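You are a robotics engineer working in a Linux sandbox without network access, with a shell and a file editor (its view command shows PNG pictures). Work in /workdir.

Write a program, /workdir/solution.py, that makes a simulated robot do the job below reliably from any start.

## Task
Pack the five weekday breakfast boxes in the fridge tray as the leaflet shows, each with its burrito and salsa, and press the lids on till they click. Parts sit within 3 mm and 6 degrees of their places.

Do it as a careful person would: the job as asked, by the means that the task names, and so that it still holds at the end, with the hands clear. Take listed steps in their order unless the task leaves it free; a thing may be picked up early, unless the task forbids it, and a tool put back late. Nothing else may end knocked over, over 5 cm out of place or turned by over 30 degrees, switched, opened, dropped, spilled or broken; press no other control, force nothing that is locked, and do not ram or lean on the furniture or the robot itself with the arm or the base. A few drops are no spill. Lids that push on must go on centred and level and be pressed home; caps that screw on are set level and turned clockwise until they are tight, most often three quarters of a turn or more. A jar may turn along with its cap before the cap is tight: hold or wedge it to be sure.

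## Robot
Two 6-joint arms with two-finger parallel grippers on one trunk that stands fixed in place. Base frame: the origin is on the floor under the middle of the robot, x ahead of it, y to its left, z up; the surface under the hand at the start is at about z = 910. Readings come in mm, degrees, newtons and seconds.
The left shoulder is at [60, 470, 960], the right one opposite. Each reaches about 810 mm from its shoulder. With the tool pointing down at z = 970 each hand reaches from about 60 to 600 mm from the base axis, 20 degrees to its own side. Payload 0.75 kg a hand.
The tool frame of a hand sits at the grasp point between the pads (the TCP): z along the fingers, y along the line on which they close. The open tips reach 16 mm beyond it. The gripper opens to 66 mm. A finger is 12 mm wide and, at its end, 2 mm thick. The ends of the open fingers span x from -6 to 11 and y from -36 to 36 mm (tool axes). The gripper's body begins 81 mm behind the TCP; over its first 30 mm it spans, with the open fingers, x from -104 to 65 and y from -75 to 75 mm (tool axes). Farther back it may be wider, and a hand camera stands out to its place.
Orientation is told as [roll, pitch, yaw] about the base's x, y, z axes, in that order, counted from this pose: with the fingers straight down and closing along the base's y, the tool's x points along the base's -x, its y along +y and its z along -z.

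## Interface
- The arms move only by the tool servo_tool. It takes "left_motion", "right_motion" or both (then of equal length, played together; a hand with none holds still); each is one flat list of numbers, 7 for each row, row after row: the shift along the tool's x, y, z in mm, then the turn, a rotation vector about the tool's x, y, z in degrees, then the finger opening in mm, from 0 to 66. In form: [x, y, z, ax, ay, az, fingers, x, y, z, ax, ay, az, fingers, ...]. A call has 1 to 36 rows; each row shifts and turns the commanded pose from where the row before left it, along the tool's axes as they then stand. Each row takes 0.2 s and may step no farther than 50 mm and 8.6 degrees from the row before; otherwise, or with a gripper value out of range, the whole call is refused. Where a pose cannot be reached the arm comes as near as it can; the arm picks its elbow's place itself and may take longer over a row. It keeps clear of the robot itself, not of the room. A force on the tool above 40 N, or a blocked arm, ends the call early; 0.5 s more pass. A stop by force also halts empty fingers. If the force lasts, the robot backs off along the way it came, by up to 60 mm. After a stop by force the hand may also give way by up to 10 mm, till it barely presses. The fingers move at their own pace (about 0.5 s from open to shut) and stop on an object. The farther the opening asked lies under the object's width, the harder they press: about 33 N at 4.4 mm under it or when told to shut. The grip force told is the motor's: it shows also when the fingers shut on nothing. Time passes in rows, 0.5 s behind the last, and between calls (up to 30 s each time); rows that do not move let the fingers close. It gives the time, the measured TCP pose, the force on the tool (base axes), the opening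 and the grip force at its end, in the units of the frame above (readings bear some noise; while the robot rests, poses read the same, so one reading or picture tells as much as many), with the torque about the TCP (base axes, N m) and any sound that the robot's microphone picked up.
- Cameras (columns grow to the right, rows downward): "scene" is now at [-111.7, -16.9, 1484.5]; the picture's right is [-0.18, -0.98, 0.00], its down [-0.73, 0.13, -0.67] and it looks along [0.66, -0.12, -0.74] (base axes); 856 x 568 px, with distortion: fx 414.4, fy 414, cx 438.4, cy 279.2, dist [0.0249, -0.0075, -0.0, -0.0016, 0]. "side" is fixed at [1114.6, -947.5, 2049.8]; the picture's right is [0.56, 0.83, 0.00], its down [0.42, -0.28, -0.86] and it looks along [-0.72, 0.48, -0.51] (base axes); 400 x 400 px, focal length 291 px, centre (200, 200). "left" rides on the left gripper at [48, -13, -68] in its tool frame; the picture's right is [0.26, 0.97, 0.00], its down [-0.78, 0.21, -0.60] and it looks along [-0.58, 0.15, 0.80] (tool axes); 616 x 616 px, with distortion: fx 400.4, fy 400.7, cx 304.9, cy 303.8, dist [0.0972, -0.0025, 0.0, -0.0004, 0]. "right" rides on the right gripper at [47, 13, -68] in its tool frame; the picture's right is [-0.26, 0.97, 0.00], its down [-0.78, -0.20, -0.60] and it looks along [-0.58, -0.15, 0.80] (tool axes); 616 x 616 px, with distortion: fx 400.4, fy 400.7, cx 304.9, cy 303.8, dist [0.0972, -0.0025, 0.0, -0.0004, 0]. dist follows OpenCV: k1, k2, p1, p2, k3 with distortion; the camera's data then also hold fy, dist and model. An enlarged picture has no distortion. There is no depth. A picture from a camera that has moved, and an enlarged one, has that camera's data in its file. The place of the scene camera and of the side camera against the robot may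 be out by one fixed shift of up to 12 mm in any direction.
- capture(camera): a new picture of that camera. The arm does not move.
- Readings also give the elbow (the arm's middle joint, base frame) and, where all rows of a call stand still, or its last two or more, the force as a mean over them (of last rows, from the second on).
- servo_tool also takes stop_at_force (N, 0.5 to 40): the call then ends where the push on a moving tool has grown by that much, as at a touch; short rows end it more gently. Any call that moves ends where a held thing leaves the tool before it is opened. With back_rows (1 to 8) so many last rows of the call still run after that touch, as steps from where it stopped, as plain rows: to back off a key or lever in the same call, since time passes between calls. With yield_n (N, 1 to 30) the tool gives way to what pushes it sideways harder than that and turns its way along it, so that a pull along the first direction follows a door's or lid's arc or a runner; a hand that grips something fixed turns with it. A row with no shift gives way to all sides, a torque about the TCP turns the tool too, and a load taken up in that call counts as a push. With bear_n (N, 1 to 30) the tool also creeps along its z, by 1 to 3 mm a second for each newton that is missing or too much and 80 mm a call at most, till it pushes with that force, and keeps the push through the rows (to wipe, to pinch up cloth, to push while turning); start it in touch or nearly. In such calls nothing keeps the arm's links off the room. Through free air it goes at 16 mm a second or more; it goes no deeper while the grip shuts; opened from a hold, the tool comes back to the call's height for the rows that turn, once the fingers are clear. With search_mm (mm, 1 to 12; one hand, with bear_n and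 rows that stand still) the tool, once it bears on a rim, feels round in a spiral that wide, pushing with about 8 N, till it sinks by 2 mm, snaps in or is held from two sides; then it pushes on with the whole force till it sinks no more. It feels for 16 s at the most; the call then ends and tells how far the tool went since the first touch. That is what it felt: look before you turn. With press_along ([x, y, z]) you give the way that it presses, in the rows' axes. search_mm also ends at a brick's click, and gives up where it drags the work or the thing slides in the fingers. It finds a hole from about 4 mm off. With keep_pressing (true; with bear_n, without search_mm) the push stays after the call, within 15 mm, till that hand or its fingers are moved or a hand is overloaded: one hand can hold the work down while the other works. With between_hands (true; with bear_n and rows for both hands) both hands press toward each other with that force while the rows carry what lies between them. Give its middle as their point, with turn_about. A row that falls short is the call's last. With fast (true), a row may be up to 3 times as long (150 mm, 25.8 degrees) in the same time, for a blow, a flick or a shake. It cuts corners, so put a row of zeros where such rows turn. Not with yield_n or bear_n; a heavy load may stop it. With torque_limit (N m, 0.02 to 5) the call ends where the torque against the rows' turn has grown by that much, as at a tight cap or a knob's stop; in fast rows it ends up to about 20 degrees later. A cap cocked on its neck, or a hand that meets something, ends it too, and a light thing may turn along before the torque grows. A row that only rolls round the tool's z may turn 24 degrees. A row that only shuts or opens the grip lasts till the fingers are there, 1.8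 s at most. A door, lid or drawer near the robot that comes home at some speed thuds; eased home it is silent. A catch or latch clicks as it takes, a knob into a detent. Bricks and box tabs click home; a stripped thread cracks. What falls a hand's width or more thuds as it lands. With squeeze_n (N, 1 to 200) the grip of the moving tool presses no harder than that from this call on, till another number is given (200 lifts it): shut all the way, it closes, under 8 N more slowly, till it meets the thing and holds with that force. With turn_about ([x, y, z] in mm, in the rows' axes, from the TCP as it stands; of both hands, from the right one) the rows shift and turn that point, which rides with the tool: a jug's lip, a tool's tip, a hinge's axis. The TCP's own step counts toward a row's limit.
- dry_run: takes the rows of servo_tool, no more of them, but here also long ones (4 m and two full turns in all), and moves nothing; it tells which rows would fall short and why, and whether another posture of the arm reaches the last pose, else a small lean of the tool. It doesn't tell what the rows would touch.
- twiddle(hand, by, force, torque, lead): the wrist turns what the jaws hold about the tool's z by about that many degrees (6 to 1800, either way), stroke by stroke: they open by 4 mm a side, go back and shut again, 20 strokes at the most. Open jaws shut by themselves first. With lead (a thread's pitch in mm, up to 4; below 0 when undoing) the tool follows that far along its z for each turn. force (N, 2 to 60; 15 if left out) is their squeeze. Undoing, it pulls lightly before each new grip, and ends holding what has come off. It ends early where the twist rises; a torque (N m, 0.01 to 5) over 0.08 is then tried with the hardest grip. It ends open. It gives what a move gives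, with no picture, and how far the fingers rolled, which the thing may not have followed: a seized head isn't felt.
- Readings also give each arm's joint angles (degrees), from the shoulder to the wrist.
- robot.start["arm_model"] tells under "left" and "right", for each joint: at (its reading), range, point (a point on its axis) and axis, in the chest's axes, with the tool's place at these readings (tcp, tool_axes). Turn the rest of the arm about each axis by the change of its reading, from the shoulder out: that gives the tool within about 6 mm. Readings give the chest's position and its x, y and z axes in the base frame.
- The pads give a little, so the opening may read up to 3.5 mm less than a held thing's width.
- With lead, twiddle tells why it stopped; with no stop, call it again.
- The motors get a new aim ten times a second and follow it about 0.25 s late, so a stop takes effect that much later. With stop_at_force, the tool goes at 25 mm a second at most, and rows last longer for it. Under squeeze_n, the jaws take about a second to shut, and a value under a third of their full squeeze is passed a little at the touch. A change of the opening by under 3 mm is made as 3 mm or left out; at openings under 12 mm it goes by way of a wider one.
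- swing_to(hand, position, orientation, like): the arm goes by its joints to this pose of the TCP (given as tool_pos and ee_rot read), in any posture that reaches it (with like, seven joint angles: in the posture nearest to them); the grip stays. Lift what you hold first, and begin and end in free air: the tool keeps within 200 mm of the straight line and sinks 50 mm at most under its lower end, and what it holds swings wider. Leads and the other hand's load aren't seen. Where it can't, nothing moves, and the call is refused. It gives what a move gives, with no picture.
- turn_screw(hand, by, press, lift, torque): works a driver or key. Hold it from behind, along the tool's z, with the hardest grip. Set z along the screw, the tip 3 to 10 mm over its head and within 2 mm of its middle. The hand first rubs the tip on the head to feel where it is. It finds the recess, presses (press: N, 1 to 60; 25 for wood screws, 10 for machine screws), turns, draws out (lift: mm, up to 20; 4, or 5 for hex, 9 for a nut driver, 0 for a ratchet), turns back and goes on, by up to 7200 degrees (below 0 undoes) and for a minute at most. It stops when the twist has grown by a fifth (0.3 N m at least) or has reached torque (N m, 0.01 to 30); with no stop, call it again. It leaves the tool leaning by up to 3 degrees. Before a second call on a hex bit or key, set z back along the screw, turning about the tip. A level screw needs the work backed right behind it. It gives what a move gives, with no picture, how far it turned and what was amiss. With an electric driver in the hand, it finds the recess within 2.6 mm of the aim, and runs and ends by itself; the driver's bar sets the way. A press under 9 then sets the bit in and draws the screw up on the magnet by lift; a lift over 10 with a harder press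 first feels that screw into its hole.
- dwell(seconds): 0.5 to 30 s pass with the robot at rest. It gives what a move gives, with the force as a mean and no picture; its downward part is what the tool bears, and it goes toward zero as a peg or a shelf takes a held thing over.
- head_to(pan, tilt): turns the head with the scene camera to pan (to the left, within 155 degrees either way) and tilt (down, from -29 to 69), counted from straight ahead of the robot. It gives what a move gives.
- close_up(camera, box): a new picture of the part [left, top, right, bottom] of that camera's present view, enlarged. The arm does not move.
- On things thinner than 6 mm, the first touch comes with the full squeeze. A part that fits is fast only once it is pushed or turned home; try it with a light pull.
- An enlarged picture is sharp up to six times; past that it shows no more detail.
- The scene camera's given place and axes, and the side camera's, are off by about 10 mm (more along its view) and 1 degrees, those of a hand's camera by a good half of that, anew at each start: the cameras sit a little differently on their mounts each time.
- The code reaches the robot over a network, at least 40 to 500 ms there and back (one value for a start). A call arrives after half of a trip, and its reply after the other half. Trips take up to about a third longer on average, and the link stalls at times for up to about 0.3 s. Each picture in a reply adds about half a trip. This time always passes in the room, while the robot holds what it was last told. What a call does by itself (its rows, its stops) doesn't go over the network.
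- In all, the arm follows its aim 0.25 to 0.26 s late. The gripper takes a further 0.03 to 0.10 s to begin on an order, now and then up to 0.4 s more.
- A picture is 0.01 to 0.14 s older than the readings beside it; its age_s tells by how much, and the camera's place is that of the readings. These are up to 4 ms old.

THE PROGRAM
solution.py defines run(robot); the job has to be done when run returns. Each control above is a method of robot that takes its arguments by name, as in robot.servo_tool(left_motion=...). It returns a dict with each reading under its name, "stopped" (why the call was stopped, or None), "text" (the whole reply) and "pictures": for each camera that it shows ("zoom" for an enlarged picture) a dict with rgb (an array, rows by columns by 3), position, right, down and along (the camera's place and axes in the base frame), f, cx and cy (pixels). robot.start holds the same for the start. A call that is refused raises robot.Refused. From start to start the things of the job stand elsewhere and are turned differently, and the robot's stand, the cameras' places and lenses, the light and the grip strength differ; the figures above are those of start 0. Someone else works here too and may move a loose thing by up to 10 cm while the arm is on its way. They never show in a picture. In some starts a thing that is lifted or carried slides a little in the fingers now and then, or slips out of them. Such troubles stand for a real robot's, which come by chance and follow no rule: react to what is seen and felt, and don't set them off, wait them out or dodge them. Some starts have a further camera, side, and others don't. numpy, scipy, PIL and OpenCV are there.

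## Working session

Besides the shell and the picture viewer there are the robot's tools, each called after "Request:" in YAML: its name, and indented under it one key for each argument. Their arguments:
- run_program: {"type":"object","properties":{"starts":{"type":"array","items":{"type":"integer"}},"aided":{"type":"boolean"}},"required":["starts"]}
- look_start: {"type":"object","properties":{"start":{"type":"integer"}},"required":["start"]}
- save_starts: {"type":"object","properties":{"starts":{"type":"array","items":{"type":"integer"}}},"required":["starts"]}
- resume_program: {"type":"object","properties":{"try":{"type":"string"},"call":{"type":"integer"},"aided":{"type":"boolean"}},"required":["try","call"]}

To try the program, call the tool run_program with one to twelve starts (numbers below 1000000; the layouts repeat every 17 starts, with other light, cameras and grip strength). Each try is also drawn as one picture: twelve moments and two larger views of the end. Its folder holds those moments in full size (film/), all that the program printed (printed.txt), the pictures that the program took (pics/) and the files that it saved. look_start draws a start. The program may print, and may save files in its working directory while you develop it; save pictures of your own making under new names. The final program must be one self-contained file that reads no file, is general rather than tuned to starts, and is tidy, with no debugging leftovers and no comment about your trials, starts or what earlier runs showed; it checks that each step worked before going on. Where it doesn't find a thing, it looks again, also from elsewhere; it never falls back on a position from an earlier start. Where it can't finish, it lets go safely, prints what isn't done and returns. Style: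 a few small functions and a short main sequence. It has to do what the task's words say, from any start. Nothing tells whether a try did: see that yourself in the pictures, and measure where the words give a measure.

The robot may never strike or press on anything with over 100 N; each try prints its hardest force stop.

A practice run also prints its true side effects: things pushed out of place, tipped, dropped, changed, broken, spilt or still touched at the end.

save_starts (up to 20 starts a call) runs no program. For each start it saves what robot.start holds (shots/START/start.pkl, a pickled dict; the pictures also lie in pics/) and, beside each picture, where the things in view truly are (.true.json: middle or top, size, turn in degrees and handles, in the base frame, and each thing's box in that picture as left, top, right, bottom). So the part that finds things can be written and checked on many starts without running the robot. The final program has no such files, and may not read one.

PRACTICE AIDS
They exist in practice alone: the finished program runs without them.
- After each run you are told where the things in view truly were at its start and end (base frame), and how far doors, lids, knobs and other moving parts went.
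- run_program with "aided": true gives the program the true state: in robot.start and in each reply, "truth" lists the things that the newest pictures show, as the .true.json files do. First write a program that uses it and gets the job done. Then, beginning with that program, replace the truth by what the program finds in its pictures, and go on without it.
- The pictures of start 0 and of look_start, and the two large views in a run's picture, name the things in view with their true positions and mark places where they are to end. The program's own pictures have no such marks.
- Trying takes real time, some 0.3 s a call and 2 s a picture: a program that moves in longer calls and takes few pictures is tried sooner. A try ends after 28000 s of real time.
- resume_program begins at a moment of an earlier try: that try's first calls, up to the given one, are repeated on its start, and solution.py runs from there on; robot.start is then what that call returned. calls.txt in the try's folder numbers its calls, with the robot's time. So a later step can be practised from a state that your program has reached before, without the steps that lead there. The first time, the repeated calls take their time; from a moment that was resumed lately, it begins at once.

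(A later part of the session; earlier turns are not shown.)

```bash
cd /workdir; cut -c1-200 $(ls -d runs/* | tail -1)/log.txt | head -150
```

```text
  look 2 l t=3  +red box +green box +blue box
  look 4 r t=12  +red cup +red cup +green cup +clear lid
  look 6 l t=23  +grey tray +red burrito +green burrito +red burrito
  look 8 l t=31 gtra:0.98/90 rbur:1.00/64 gbur:0.98/47 +green burrito +red burrito +red cup
  look 10 l t=37 gtra:1.00/72 rbox:0.98/106 gbox:1.00/87 bbox:1.00/31 rbur:1.00/40 gbur:1.00/66 rbur:1.00/66
  look 12 l t=42 gtra:1.00/30 rbox:1.00/106 gbox:1.00/106 bbox:1.00/106 gbur:1.00/25 rbur:1.00/66 +orange box +yellow box
  look 14 l t=48 obox:0.97/87 ybox:1.00/56 bbox:1.00/55
  look 16 l t=53 rbox:0.83/75 ybox:1.00/25 gbox:1.00/31 bbox:1.00/46
  look 18 l t=58 gbox:1.00/58 bbox:1.00/59
  look 20 r t=65 gtra:0.97/272 obox:1.00/30 rbur:0.98/64 gbur:0.98/64 rbur:0.97/60 rcup:0.85/20
  look 22 r t=70 gtra:1.00/59 rbur:1.00/64 gbur:0.98/64 rbur:1.00/66 rbur:0.93/45
  look 24 r t=76 gtra:1.00/134 rbur:1.00/35 gbur:1.00/66 rbur:1.00/51 rcup:1.00/48 rcup:1.00/48 rcup:1.00/48 clid:1.00/26 +green cup
  look 26 r t=83 gtra:0.99/175 gbur:0.98/66 rcup:1.00/48 rcup:0.90/48 gcup:0.94/48 gcup:1.00/48 rcup:1.00/48 clid:1.00/22 +clear lid +clear lid
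  look 28 r t=89 gtra:0.82/49 clid:1.00/76 clid:1.00/50 +clear lid
  look 30 r t=94 gtra:1.00/38 rcup:1.00/48 clid:1.00/96 clid:0.97/59 clid:0.99/96 clid:0.99/96
  look 32 r t=100 gcup:1.00/48 clid:1.00/96 clid:0.65/79
  look 35 l t=118 obox:1.00/22 ybox:1.00/92
  look 37 l t=123 rbox:0.99/97 gbox:1.00/90 bbox:0.84/61 rbur:1.00/35
  look 39 l t=129 gtra:1.00/217 rbox:1.00/106 obox:0.98/45 ybox:1.00/53 gbox:1.00/69 bbox:1.00/101 rbur:0.87/31
  look 41 l t=135 gtra:1.00/41 rbox:0.95/41 gbox:1.00/106 rbur:1.00/35 gbur:1.00/64 rbur:1.00/60
  look 43 l t=141 gbox:1.00/87
  look 46 r t=159 clid:1.00/80 clid:0.95/41 clid:1.00/75
  look 48 r t=164 gtra:1.00/32 rcup:1.00/48 rcup:1.00/48 gcup:1.00/48 rcup:1.00/33 clid:0.81/96 clid:1.00/55 +clear lid
  grey tray 549.9 -71.1 909.9 0.2  None
  red box 435.2 294.7 910.4 -87.4  None
  orange box 621.6 264.0 910.1 -93.0  None
  yellow box 736.4 279.5 910.0 99.0  None
  green box 338.4 304.4 909.9 -98.8  None
  blue box 522.5 287.7 910.0 -90.4  None
  red burrito 355.2 2.3 910.1 -1.9  None
  green burrito 364.3 76.5 909.9 -4.9  None
  red burrito 361.4 159.3 909.9 172.9  None
  green burrito 375.1 -129.0 910.1 -0.9  None
  red burrito 367.0 -69.9 909.8 0.5  None
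  red cup 408.1 -343.5 910.1 -0.9  None
  red cup 333.3 -266.6 910.0 -0.2  None
  green cup 290.8 -384.9 910.0 0.1  None
  green cup 406.4 -266.7 910.0 -0.0  None
  red cup 370.8 -191.2 909.8 0.2  None
  clear lid 444.6 -481.7 910.0 90.3  None
  clear lid 658.5 -408.2 909.9 102.9  None
  clear lid 536.4 -461.1 909.8 87.7  None
  clear lid 780.5 -464.4 910.2 100.3  None
  clear lid 335.9 -566.5 910.0 72.5  None
CARRY blue box FRI L-15/41 [509.6  14.7 924.8]
  look 51 l t=180 obox:1.00/46 bbox:1.00/106
   settle 53 1.0 n 2 d=572
   stroke 55 0 -1.4 n 2 [ 2.2 -2.1 -0.   2.2 -2.2 -0.2] F [3.3, -2.7, -0.5]
   fingers 56 0 -> 56.4 22.7 1.8s
  look 58 l t=195 obox:0.97/34 bbox:0.98/51 held [ 0.2  2.2 -0.   0.   0.1 -0.5] op 56.4
  look 61 l t=209 gtra:1.00/22 bbox:1.00/52 held [ 0.2  0.1 -0.1  0.  -0.1  0. ] op 56.4
   settle 61 0.1 n 0 d=572
   stroke 62 8 2.3 n 1 [ 1.1  0.3  0.6  1.7  0.3 -0.6] F [-5.7, 3.8, -2.5]
  look 63 l t=213 gtra:0.98/43 bbox:0.96/52 held [ 0.  0. -0.  0.  0. -0.] op 56.4
   settle 64 0.8 n 1 d=572
   stroke 66 -1.5 2.0 n 2 [ 0.6  0.3  0.4  0.2  0.3 -0.4] F [-5.1, 3.2, -1.6]
   placed 1.9541592006649182 [ 0.4  0.2  0.4 -0.1 -0.3  0.1]
   fingers 67 66.0 -> 66.0 0.0 1.5s
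  look 70 l t=226 gtra:0.96/234 bbox:1.00/106 gbur:0.96/28 rbur:0.93/45
   result [0.5 0.  0.1 0.3]
CARRY blue box FRI R-45/35 final
  look 73 r t=238 gtra:1.00/134 bbox:1.00/74
   settle 74 0.6 n 1 d=575
   stroke 77 0 0.6 n 3 [-3.  -1.1  0.  -3.  -1.   0.2] F [5.5, 4.0, 0.1]
   fingers 78 0 -> 56.7 22.4 1.7s
  look 80 r t=252 gtra:0.81/57 bbox:0.94/47 held [ 0.6  2.   0.2  0.2 -0.4 -1.6] op 56.7
  look 83 r t=267 gtra:0.97/33 bbox:0.79/48 gcup:0.95/20 held [ 0.4 -0.1 -0.1  0.1 -0.8 -0.3] op 56.7
   settle 85 0.5 n 2 d=431
   stroke 86 8 1.7 n 1 [-0.4  0.7  0.  -0.4  0.5 -0. ] F [2.2, 2.2, 0.7]
  look 87 r t=275 gtra:0.97/33 bbox:0.77/48 held [-0.  -0.  -0.  -0.1 -0.1 -0. ] op 56.7
   settle 87 0.6 n 0 d=432
   stroke 92 -1.5 4.6 n 5 [ 2.9 -0.1  1.1  3.   1.9 -1.1] F [-5.2, -1.9, 8.0]
   placed 4.617827173499364 [ 2.8  1.7  2.3 -0.6  1.   0.4]
   fingers 93 66.0 -> 66.0 0.1 2.2s
  look 96 r t=293 gtra:1.00/160 bbox:0.99/90 gcup:0.83/35
   result [2.9 2.  0.1 0.6]
CARRY green box THU L30/35 [510.2  14.6 924.8]
  look 100 l t=313 rbox:1.00/31 gbox:1.00/74 rbur:0.92/48
   settle 102 0.9 n 2 d=434
   stroke 103 0 0.3 n 1 [-0.1 -0.2  0.  -0.   0.   0.1] F [-2.2, 2.3, -1.9]
   fingers 104 0 -> 56.7 22.6 1.8s
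  look 106 l t=328 rbox:1.00/23 gbox:1.00/43 rbur:0.90/40 held [ 0.1  0.5  0.5  0.2  0.2 -0.1] op 56.7
  look 109 l t=341 gtra:0.79/57 gbox:1.00/44 held [-0.  -0.  -0.1 -0.1 -0.2  0. ] op 56.7
   settle 116 2.2 n 7 d=565
   stroke 117 8 -0.1 n 1 [ 3.5  0.2 -0.2  4.4  0.2  0.2] F [-2.0, 0.7, -1.8]
  look 118 l t=357 gtra:0.83/54 gbox:1.00/43 held [-0.  -0.   0.  -0.1 -0.   0. ] op 56.7
   settle 122 0.9 n 4 d=565
   stroke 124 -1.5 1.8 n 2 [ 0.6  0.4  0.   0.1  0.4 -0. ] F [-3.0, 1.1, -0.4]
   placed 1.8145513182616355 [ 0.6  0.4  0.3 -0.3  0.   0. ]
   fingers 125 66.0 -> 66.0 0.0 1.7s
  look 128 l t=376 gtra:0.92/177 gbox:1.00/106 rbur:0.96/28 rbur:0.96/24
   result [ 0.8 -0.   0.2  0.4]
CARRY green box THU R-45/35 final
  look 132 r t=394 gtra:0.97/117 gbox:1.00/71
   settle 133 0.2 n 1 d=576
   stroke 135 0 1.0 n 2 [-2.5 -1.2  0.  -2.5 -1.   0.1] F [5.1, 5.0, 1.6]
   fingers 136 0 -> 56.7 22.7 1.7s
  look 138 r t=406 gtra:0.93/67 gbox:0.94/47 held [ 0.5  1.3  0.3 -0.1 -0.5 -1.4] op 56.7
  look 141 r t=422 gtra:1.00/28 gbox:0.83/48 held [-0.2  0.1 -0.3  0.3 -0.   0. ] op 56.7
   settle 142 0.5 n 1 d=479
   stroke 143 8 -0.6 n 1 [-0.1  0.9 -0.2 -0.1  0.5  0.2] F [0.0, -0.2, -2.0]
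  look 144 r t=428 gtra:1.00/29 gbox:0.77/48 held [-0.1  0.  -0.1  0.1  0.1 -0. ] op 56.7
   settle 144 0.8 n 0 d=479
   stroke 149 -1.5 4.9 n 5 [ 2.   0.7  0.1  2.   1.5 -0.1] F [-1.7, -1.0, 5.9]
   placed 4.859483285177191 [ 2.   1.6  3.1 -0.2  0.3  0.2]
   fingers 150 66.0 -> 66.0 0.0 2.3s
  look 153 r t=446 gtra:0.99/156 gbox:1.00/88 bbox:1.00/22 gbur:0.90/30
   result [2.8 1.8 0.1 0.4]
CARRY yellow box WED Lp81/41 [510.4 -28.7 924.8]
  look 158 l t=471 obox:0.88/26 ybox:0.93/58
   settle 159 0.5 n 1 d=554
   stroke 160 0 0.5 n 1 [ 1.  -0.3  0.   1.  -0.3  0.1] F [4.0, -1.5, -0.2]
   fingers 161 0 -> 2.1 32.8 1.5s
  look 163 l t=481 ybox:0.76/25 held [ 2.2  0.2 -1.7 -0.1 -1.3 -0.5] op 1.8
  look 166 l t=492 ybox:0.72/29 held [-0.1 -0.2  0.2 -0.4  0.1  0.1] op 1.8
   settle 168 0.9 n 2 d=541
   stroke 169 8 0.9 n 1 [ 0.8  0.5  0.2 -0.3  0.5 -0.2] F [-0.9, 1.1, -1.3]
  look 170 l t=500 ybox:0.68/28 held [ 0.1  0.4  0.8 -0.1  0.5 -0.3] op 1.8
   settle 172 1.0 n 2 d=543
   stroke 177 -1.5 4.5 n 5 [ 3.1 -2.6 -2.3  5.9 -2.5  2.3] F [-1.3, 1.5, 1.2]
   placed 4.488922038035923 [ 2.7 -2.   0.5 -0.8  1.2 -1.9]
   fingers 178 21 -> 21.0 0.1 1.5s
  look 181 l t=520 gtra:0.86/188 ybox:1.00/51 gbox:1.00/37
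   result [6.5 0.5 2.2 0.1]
CARRY yellow box WED R-30/35 final
  look 185 r t=538 gtra:0.84/113 ybox:1.00/77 gbox:0.82/45
   settle 185 0.4 n 0 d=568
   stroke 187 0 0.2 n 2 [-0.2  0.3  0.  -0.2  0.4 -0.1] F [-0.6, -0.4, -1.4]
   fingers 188 0 -> 56.4 23.0 1.6s
  look 190 r t=549 gtra:0.97/37 ybox:0.97/62 gbox:0.83/24 held [-0.1  1.2  0.4  0.3  0.  -0.1] op 56.4
  look 193 r t=564 gtra:0.97/29 ybox:0.95/63 held [-0.2 -0.  -0.   0.  -0.1 -0. ] op 56.4
   settle 194 0.4 n 1 d=549
   stroke 195 8 1.1 n 1 [-0.7  2.1  0.  -0.7  0.7 -0. ] F [3.6, 3.7, 0.5]
  look 196 r t=570 gtra:1.00/30 ybox:0.95/63 held [ 0.   0.1 -0.1  0.2 -0.   0. ] op 56.4
   settle 197 0.9 n 1 d=550
   stroke 202 -1.5 5.7 n 5 [ 2.3  1.6  0.3  2.3  1.5 -0.3] F [-5.3, -4.6, 3.6]
   placed 5.654379753329977 [ 2.3  2.1  3.9 -0.6  0.5 -0.5]
   fingers 203 66.0 -> 66.0 0.2 1.8s
  look 206 r t=589 gtra:0.96/165 ybox:1.00/103
   result [2.8 1.9 0.1 0.4]
CARRY orange box TUE L-60/35 final
  look 210 l t=608 obox:1.00/65
   settle 212 0.8 n 2 d=589
   stroke 214 0 -0.1 n 2 [ 2.   0.4 -0.   2.   0.5 -0.2] F [1.9, 0.1, 0.0]
   fingers 215 0 -> 57.0 23.0 1.8s
  look 217 l t=622 obox:1.00/45 held [ 0.3  1.8  0.2 -0.   0.1 -1. ] op 57.0
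  look 220 l t=638 gtra:1.00/44 obox:1.00/46 ybox:1.00/24 held [-0.3 -0.4 -0.5 -0.6  0.5 -0.2] op 57.0
   settle 222 0.8 n 2 d=577
   stroke 223 8 0.7 n 1 [-1.  -1.5 -0.1 -1.  -0.7  0.1] F [-1.1, 3.2, -2.5]
  look 224 l t=646 gtra:1.00/31 obox:1.00/46 ybox:1.00/22 held [ 0.   0.1  0.1  0.  -0.1  0.1] op 57.0
```

```bash
cd /workdir; ls; ls p exp runs; wc -l p/*.py
```

```text
build.sh
exp
p
pics
runs
shots
solution.py
src
start0
v
exp:
arm.py
arm2.py
arm3.py
ba.pkl
ba.py
ba2.pkl
ba2.py
base.py
cams.pkl
dev.py
e1.py
e2.py
e3.py
e4.py
e5.py
e6.py
e7.py
fake.py
fing.pkl
fing.py
mount.pkl
plan_sim.py
runfake.py
sp.json
stiff.py
t2.py
t3.py
t4.py
t5.py
t6.py
t7.py
t8.py
tray.py
w0.pkl
w1.pkl
w12.pkl
w16.pkl
w4.pkl
w9.pkl

p:
a_kin.py
b_model.py
c_view.py
d_world.py
e_find.py
f_plan.py
g_move.py
h_job.py

runs:
003_start2
004_start2
005_start2
005_start3
005_start8
006_start2
007_start0
007_start1
007_start12
007_start16
007_start4
007_start9
008_start17
008_start18
008_start19
008_start20
008_start22
008_start23
009_start17
010_start17
011_start17
011_start2
012_start17
013_start17
014_start17
015_start17
016_start0
  126 p/a_kin.py
   85 p/b_model.py
  138 p/c_view.py
  146 p/d_world.py
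  171 p/e_find.py
  198 p/f_plan.py
  213 p/g_move.py
  201 p/h_job.py
 1278 total
```

```bash
cd /workdir; cat p/a_kin.py p/b_model.py p/c_view.py
```

```text
"""Packs five breakfast boxes into the fridge tray: boxes, burritos, salsas, then the lids.

The hand cameras find every part and, in the same filter, calibrate the arms. A planner picks
grasps and hand-over places within reach, and every move is checked in a picture afterwards.
Lengths are in mm and angles in degrees. A part's frame lies in the middle of its underside,
with x along its length (in a box: toward the burrito's compartment) and z up.
"""
from functools import cache
from itertools import product

import cv2
import numpy as np
from scipy.spatial.transform import Rotation

# The leaflet, Monday to Friday.
DAYS = ['MON', 'TUE', 'WED', 'THU', 'FRI']
LEAFLET = {'box': ['red', 'orange', 'yellow', 'green', 'blue'],
           'burrito': ['red', 'green', 'red', 'green', 'red'],
           'cup': ['red', 'red', 'green', 'green', 'red'],
           'lid': ['clear'] * 5}

TABLE = 910.0
SIDE = {'left': 1, 'right': -1}
inv = np.linalg.inv
norm = np.linalg.norm


# ---------------------------------------------------------------- poses and kinematics

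def turn(axis, angle):
    """Rotation matrices about axis 0, 1 or 2, for one angle or an array of them."""
    c, s = np.cos(np.radians(angle)), np.sin(np.radians(angle))
    R = np.zeros(np.shape(angle) + (3, 3))
    i, j = (axis + 1) % 3, (axis + 2) % 3
    R[..., axis, axis], R[..., i, i], R[..., j, j], R[..., j, i], R[..., i, j] = 1, c, c, s, -s
    return R


def pose(position, R=np.eye(3)):
    T = np.zeros(np.broadcast_shapes(np.shape(position)[:-1], R.shape[:-2]) + (4, 4))
    T[..., :3, :3], T[..., :3, 3], T[..., 3, 3] = R, position, 1
    return T


def twist(v):
    return pose(v[:3], cv2.Rodrigues(np.radians(v[3:]))[0])


def untwist(T):
    return np.r_[T[:3, 3], Rotation.from_matrix(T[:3, :3]).as_rotvec(degrees=True)]


def apply(T, points):
    return points @ np.swapaxes(T[..., :3, :3], -1, -2) + T[..., None, :3, 3]


def raised(T, height):
    return pose([0, 0, height]) @ T


def heading(T):
    return np.degrees(np.arctan2(T[1, 0], T[0, 0]))


def wrap(angle, period=360):
    return (angle + period / 2) % period - period / 2


DOWN = np.diag([-1.0, 1.0, -1.0])
FLANGE = turn(1, -90) @ DOWN
UPPER_ARM, FOREARM, HAND = np.array([60.0, 0, 300]), 300.0, 199.7


def shoulder(hand):
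    return np.array([60.0, 470 * SIDE[hand], 960])


def chain(hand, q):
    """The tool's pose at joint angles q, with the joints' axes and points on them."""
    s = SIDE[hand]
    links = [(2, -s, 0, np.zeros(3)), (1, 1, 0, UPPER_ARM), (1, 1, -90, [FOREARM, 0, 0]),
             (0, -s, 0, np.zeros(3)), (1, 1, 0, np.zeros(3)), (0, -s, 0, [HAND, 0, 0])]
    R, p, axes, points = np.eye(3), shoulder(hand), [], []
    for angle, (axis, sense, zero, link) in zip(q, links):
        axes.append(sense * R[:, axis])
        points.append(p)
        R = R @ turn(axis, sense * angle + zero)
        p = p + R @ link
    return pose(p, R @ FLANGE), np.array(axes), np.array(points)


def forward(hand, q):
    return chain(hand, q)[0]


def wrist(hand, T):
    return T[..., :3, 3] - HAND * T[..., :3, 2] - shoulder(hand)


def inverse(hand, T):
    """Joint angles (elbow up) for one pose or many; out of reach, the arm is stretched."""
    s, w, upper = SIDE[hand], wrist(hand, T), norm(UPPER_ARM)
    d = np.minimum(norm(w, axis=-1), upper + FOREARM - 0.01)
    azimuth = np.degrees(np.arctan2(w[..., 1], w[..., 0]))
    rise = np.degrees(np.arctan2(w[..., 2], np.hypot(w[..., 0], w[..., 1])))
    a = np.degrees(np.arccos((upper ** 2 + d ** 2 - FOREARM ** 2) / (2 * upper * d)))
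    b = np.degrees(np.arccos((FOREARM ** 2 + d ** 2 - upper ** 2) / (2 * FOREARM * d)))
    lift = np.degrees(np.arctan2(UPPER_ARM[2], UPPER_ARM[0])) - rise - a
    M = np.swapaxes(turn(2, azimuth) @ turn(1, b - rise), -1, -2) @ T[..., :3, :3] @ FLANGE.T
    angles = np.degrees([-s * np.arctan2(M[..., 1, 0], -M[..., 2, 0]), np.arccos(M[..., 0, 0].clip(-1, 1)),
                         -s * np.arctan2(M[..., 0, 1], M[..., 0, 2])])
    return np.stack([-s * azimuth, lift, b - rise + 90 - lift, *angles], -1)


def attitude(yaw, tilt, roll=0):
    """A tool pointing down, its camera toward yaw, and its tip tilted that way too."""
    return turn(2, yaw) @ turn(0, roll) @ turn(1, -np.asarray(tilt)) @ np.diag([1.0, -1, -1])


def joints(reply, hand):
    """The joint readings, averaged with those that the tool's reading implies."""
    q = np.delete(reply[hand + '_joint angles'], 2)
    R = Rotation.from_euler('xyz', reply[hand + '_ee_rot'], degrees=True).as_matrix() @ DOWN
    return q + wrap(inverse(hand, pose(reply[hand + '_tool_pos'], R)) - q).clip(-0.1, 0.1) / 2


# ---------------------------------------------------------------- the parts and their edges

# Weights of red, green and blue that make a part stand out from its surroundings.
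HUES = {'red': (1, -.5, -.5), 'orange': (1, -.1, -.9), 'yellow': (.55, .45, -1), 'green': (-.7, 1.4, -.7),
        'blue': (-.8, -.2, 1), 'clear': (-4, 0, 4), 'bright': (1, 1, 1), 'dark': (-.3, -.3, -.3)}
# Half length, half width and height.
SIZE = {'tray': (103.5, 215, 15), 'box': (83, 29, 32), 'burrito': (51, 20.6, 42.3), 'cup': (21.3, 21.3, 40),
        'lid': (86.5, 32.5, 28)}
# Outlines: a core's half length and width, and how far the wall stands out from it at each height.
OUTLINE = {'box': ((77, 23), [(3.1, 0), (5.95, 31)]),
           'cup': ((0, 0), [(21.2, 35), (21.3, 39.8)]),
           'lid': ((77, 23), [(8.5, 0), (9.55, 9), (5.45, 26.9)])}
PITCH, LABELS, DIVIDER, BAND = 86.0, (-99.5, -78.4), -31.0, 16.7


def line(start, end, inward, hue, count):
    """Edge samples: rows of point, direction, the side where the hue is stronger, and the hue."""
    start, end = np.array(start, float), np.array(end, float)
    points = start + (np.arange(count)[:, None] + .5) / count * (end - start)
    return np.hstack([points, np.tile([*(end - start), *inward, *HUES[hue]], (count, 1))])


def finger_edges(opening):
    edges = []
    for s in (1, -1):
        a, b, c, d, e = [(x, s * (opening / 2 + y), z) for x, y, z in [
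            (7.4, -.17, 16.2), (-2.3, -.17, 16.2), (7.4, 2.3, 16.2), (13.8, 15.5, -15), (-22.5, 5.5, -40)]]
        edges += [line(a, b, (0, s, 0), 'dark', 6), line(c, d, (-1, 0, 0), 'dark', 16),
                  line(b, e, (0, s, 0), 'dark', 20)]
    return np.vstack(edges)


def tray_edges(eye):
    edges = [line((101.9, -212, 15), (101.9, 212, 15), (-1, 0, 0), 'dark', 40)]
    edges += [line((-100, s * 214.8, 15), (100, s * 214.8, 15), (0, -s, 0), 'dark', 20)
              for s in (1, -1) if s * eye[1] < 214]
    for day, hue in enumerate(LEAFLET['box']):
        y = (2 - day) * PITCH
        edges.append(line((93.6, y - 28, 15), (93.6, y + 28, 15), (1, 0, 0), 'bright', 8))
        for s, x in zip((1, -1), LABELS):
            edges += [line((x, y - 27, 15.5), (x, y + 27, 15.5), (s, 0, 0), hue, 12),
                      line((-97, y + s * 29.07, 15.5), (-81, y + s * 29.07, 15.5), (0, -s, 0), hue, 6),
                      line((-71, y + s * 31, 15), (89, y + s * 31, 15), (0, s, 0), 'bright', 16)]
    return np.vstack(edges)


def outline_edges(kind, hue, eye):
    """The silhouette of a box, cup or lid, as seen from the point eye of its own frame."""
    (length, width), profile = OUTLINE[kind]
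    if length:
        sides = [(x, s * width, 0, s) for s in (1, -1) for x in np.linspace(-length, length, 32)]
        ends = [(s * length, y, s, 0) for s in (1, -1) for y in np.linspace(-width, width, 16)]
        core, out = np.hsplit(np.array(sides + ends), 2)
    else:
        out = turn(2, np.arange(0, 360, 7.5))[:, :2, 0]
        core = 0 * out
    offset, height = np.array(profile).T
    spread = (((core - eye[:2]) * out).sum(1)[:, None] + offset) / np.maximum(eye[2] - height, 1)
    ring, zero = spread.argmax(1), 0 * out[:, 0]
    return np.c_[core + offset[ring, None] * out, height[ring], out[:, 1], -out[:, 0], zero, -out, zero,
                 np.tile(HUES[hue], (len(out), 1))]


def burrito_edges(hue, eye):
    """The outline of the tape round a burrito, whose section is a well-rounded square."""
    a = np.radians(np.arange(-178, 180, 4))
    radius = (abs(np.sin(a)) ** 2.73 + abs(np.cos(a)) ** 2.73) ** (-1 / 2.73)
    y, z = 20.6 * radius * np.sin(a), 21.2 + 21.1 * radius * np.cos(a)
    spread = (y - eye[1]) / np.maximum(eye[2] - z, 1)
    first, last = spread.argmin(), spread.argmax()
    sides = [line((-15, y[i], z[i]), (15, y[i], z[i]), (0, -y[i], 21 - z[i]), hue, 14) for i in (first, last)]
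    return np.vstack(sides + [[s * BAND, y[i], z[i], 0, y[i + 1] - y[i - 1], z[i + 1] - z[i - 1], -s, 0, 0, *HUES[hue]]
                              for s in (1, -1) for i in range(first + 4, last - 3, 2)])


def part_edges(kind, hue, eye):
    if kind == 'tray':
        return tray_edges(eye)
    if kind == 'burrito':
        return burrito_edges(hue, eye)
    divider = [line((DIVIDER + s * 1.55, -22, 27.7), (DIVIDER + s * 1.55, 22, 27.7), (-s, 0, 0), 'bright', 10)
               for s in (1, -1) if kind == 'box' and s * (eye[0] - DIVIDER) < 10]
    return np.vstack([outline_edges(kind, hue, eye)] + divider)


# ---------------------------------------------------------------- measuring in a picture

def sample(image, uv, method=cv2.INTER_LINEAR):
    uv = uv.astype(np.float32)
    return cv2.remap(image, uv[..., 0], uv[..., 1], method)


class View:
    """A picture from a hand camera, with the arm's readings beside it."""

    def __init__(self, shot, reply, hand):
        self.lens = shot['pictures'][hand]
        self.hand, self.q, self.opening = hand, joints(reply, hand), reply[hand + '_opening']
        self.rgb = cv2.GaussianBlur(self.lens['rgb'].astype(np.float32), (0, 0), 0.7)
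        self.free = np.pad(np.ones(np.subtract(self.rgb.shape[:2], 12), np.uint8), 6)
        self.slopes = {}

    def project(self, points):
        """Pixels of points in the camera's frame; those beside or behind it land far outside."""
        lens, (k1, k2, p1, p2, k3) = self.lens, self.lens['dist']
        depth = np.maximum(points[..., 2], norm(points[..., :2], axis=-1) / 3 + 1e-6)
        x, y = points[..., 0] / depth, points[..., 1] / depth
        r = np.minimum(x * x + y * y, 1.5)
        radial = 1 + r * (k1 + r * (k2 + r * k3))
        return np.stack([lens['f'] * (x * radial + 2 * p1 * x * y + p2 * (r + 2 * x * x)) + lens['cx'],
                         lens['fy'] * (y * radial + 2 * p2 * x * y + p1 * (r + 2 * y * y)) + lens['cy']], -1)

    def hide(self, mask, points, margin):
        """Clears the convex hull of points in the camera's frame from a mask."""
        hull = cv2.convexHull(self.project(points).round().astype(np.int32))
        cv2.fillConvexPoly(mask, hull, 0)
        cv2.polylines(mask, [hull], True, 0, 2 * margin + 1)

    def hide_fingers(self, tool):
        corners = np.array([(7.4, -.2, 16.2), (-2.3, -.2, 16.2), (7.4, 2.3, 16.2), (18, 24, -35),
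                            (-22.5, 5.5, -40), (-36, 7, -70), (-20, 30, -60)])
        for s in (1, -1):
            self.hide(self.free, apply(tool, (corners + [0, self.opening / 2, 0]) * [1, s, 1]), 7)
        self.slopes = {}

    def slope(self, blur):
        """The colour gradients along columns and rows, relative to the brightness."""
        if blur not in self.slopes:
            weight = cv2.GaussianBlur(self.free.astype(np.float32), (0, 0), blur)[..., None] + 1e-6
            smooth = cv2.GaussianBlur(self.rgb * self.free[..., None], (0, 0), blur) / weight
            scale = blur / 8 * self.free[..., None] / (smooth.mean(2, keepdims=True) + 15)
            self.slopes[blur] = [cv2.Sobel(smooth, -1, *order) * scale for order in ((1, 0), (0, 1))]
        return self.slopes[blur]

    def trace(self, edges, T):
        """Where edge samples lie in the picture, their outward normals, and how a twist moves them."""
        points = edges[:, :3]
        steps = [edges[:, 3:6] / norm(edges[:, 3:6], axis=1)[:, None], edges[:, 6:9]]
        steps += [0 * points + e for e in np.eye(3)] + [np.radians(np.cross(e, points)) for e in np.eye(3)]
        uv = self.project(apply(T, points))
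        moves = (self.project(apply(T, points + 0.01 * np.array(steps))) - uv) / 0.01
        normal = moves[0][:, ::-1] * [1, -1] / (norm(moves[0], axis=1)[:, None] + 1e-9)
        normal *= -np.sign((normal * moves[1]).sum(1))[:, None]
        return uv, normal, moves[2:].transpose(1, 2, 0)

    def shows(self, uv):
        return sample(self.free, uv[None], cv2.INTER_NEAREST)[0] > 0

    def contrast(self, uv, normal, hues, reach):
        """How much each hue falls off outward, at each pixel within reach along the normals."""
        across = uv[:, None] + np.arange(-reach - 1, reach + 2)[:, None] * normal[:, None]
        along = normal[:, None, ::-1] * [1, -1]
        strip = sum(sample(self.rgb, across + k * along) for k in (-5, -3, -1, 1, 3, 5)) / 6
        level = (strip * hues[:, None]).sum(2)
        return (level[:, :-2] - level[:, 2:]) / (strip.mean((1, 2))[:, None] + 15)

    def nearest_edges(self, uv, normal, hues, reach):
        """The shift along each normal to the likeliest edge; NaN where there is none."""
        c = self.contrast(uv, normal, hues, reach)
        left, middle, right = c[:, :-2], c[:, 1:-1], c[:, 2:]
        shifts = np.arange(1 - reach, reach)
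        merit = middle * ((middle >= left) & (middle > right) & (middle > .05)) * np.exp(-(shifts / reach) ** 2)
        at = np.arange(len(c)), merit.argmax(1)
        fine = (left[at] - right[at]) / np.minimum(left[at] - 2 * middle[at] + right[at], -1e-6) / 2
        shift = shifts[at[1]] + fine.clip(-.5, .5)
        return np.where((merit[at] > 0) & self.shows(uv + shift[:, None] * normal), shift, np.nan)


def search_edges(view, edges, T, spread):
    """The twist, drawn from the covariance spread, that lays the edges best on the picture."""
    uv, normal, motion = view.trace(edges, T)
    near = np.flatnonzero((abs(uv - 308) < 340).all(1))
    near = near[::len(near) // 100 + 1]
    best, root = np.zeros(6), np.linalg.cholesky(spread)
    if len(near) == 0:
        return best
    uv, normal, motion, hues = uv[near], normal[near], motion[near], edges[near, 9:]
    pixels = np.median(norm(motion @ root, axis=(1, 2)))
    for blur, scale in ((5, 1.4), (3, .45), (2, .15)):
        if pixels * scale < blur / 2:
            continue
        draws = best + scale * np.random.default_rng(0).normal(size=(3000, 6)) @ root.T
        draws[0] = best
        at = uv + np.einsum('nij,dj->dni', motion, draws, optimize=True)
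        fall = -sum(np.einsum('dnc,nc->dn', sample(slope, at, cv2.INTER_NEAREST), hues * normal[:, [i]])
                    for i, slope in enumerate(view.slope(blur)))
        score = fall.clip(0, .12).mean(1) - 3e-4 * (np.linalg.solve(root, draws.T) ** 2).sum(0)
        best = draws[score.argmax()]
    return best


class Fit:
    """A pose fitted to a picture: T in the camera's frame, and how well the picture supports it."""

    def __init__(self, view, model, T, spread):
        """model(T) gives the edges that can be seen at a pose; spread is the covariance about T."""
        prior, stiffness = T, np.pad(inv(spread), (0, 1)) + np.diag([0] * 6 + [4])
        self.T, self.seen, self.match = T @ twist(search_edges(view, model(T), T, spread)), 0, 0
        for reach in (8, 5, 4):
            edges = model(self.T)
            uv, normal, motion = view.trace(edges, self.T)
            keep = view.shows(uv)
            self.seen = keep.sum()
            if self.seen < 10:
                self.match = 0
                return
            shift = view.nearest_edges(uv[keep], normal[keep], edges[keep, 9:], reach)
            found, shift = np.isfinite(shift), np.nan_to_num(shift)
            # The last column lets all edges swell or shrink a little, as blur makes them do.
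            A = np.c_[np.einsum('ni,nij->nj', normal[keep], motion[keep]), np.ones(self.seen)]
            offset, step = np.r_[untwist(inv(prior) @ self.T), 0], np.zeros(7)
            for scale in (reach / 2, reach / 4, reach / 4, reach / 5):
                weight = 2 * found / (1 + ((shift - A @ step) / scale) ** 2) ** 2
                step = np.linalg.solve(A.T * weight @ A + stiffness, A.T * weight @ shift - stiffness @ offset)
            self.T = self.T @ twist(step[:6])
        residual = shift - A @ step
        self.edges, self.good = edges[keep], found & (abs(residual) < 1.5)
        self.match, self.share = self.good.mean(), self.seen / len(edges)
        H = A.T * weight @ A
        self.information = H[:6, :6] - np.outer(H[:6, 6], H[6, :6]) / (H[6, 6] + 4)
        self.pull = A[:, :6].T * weight @ residual
```

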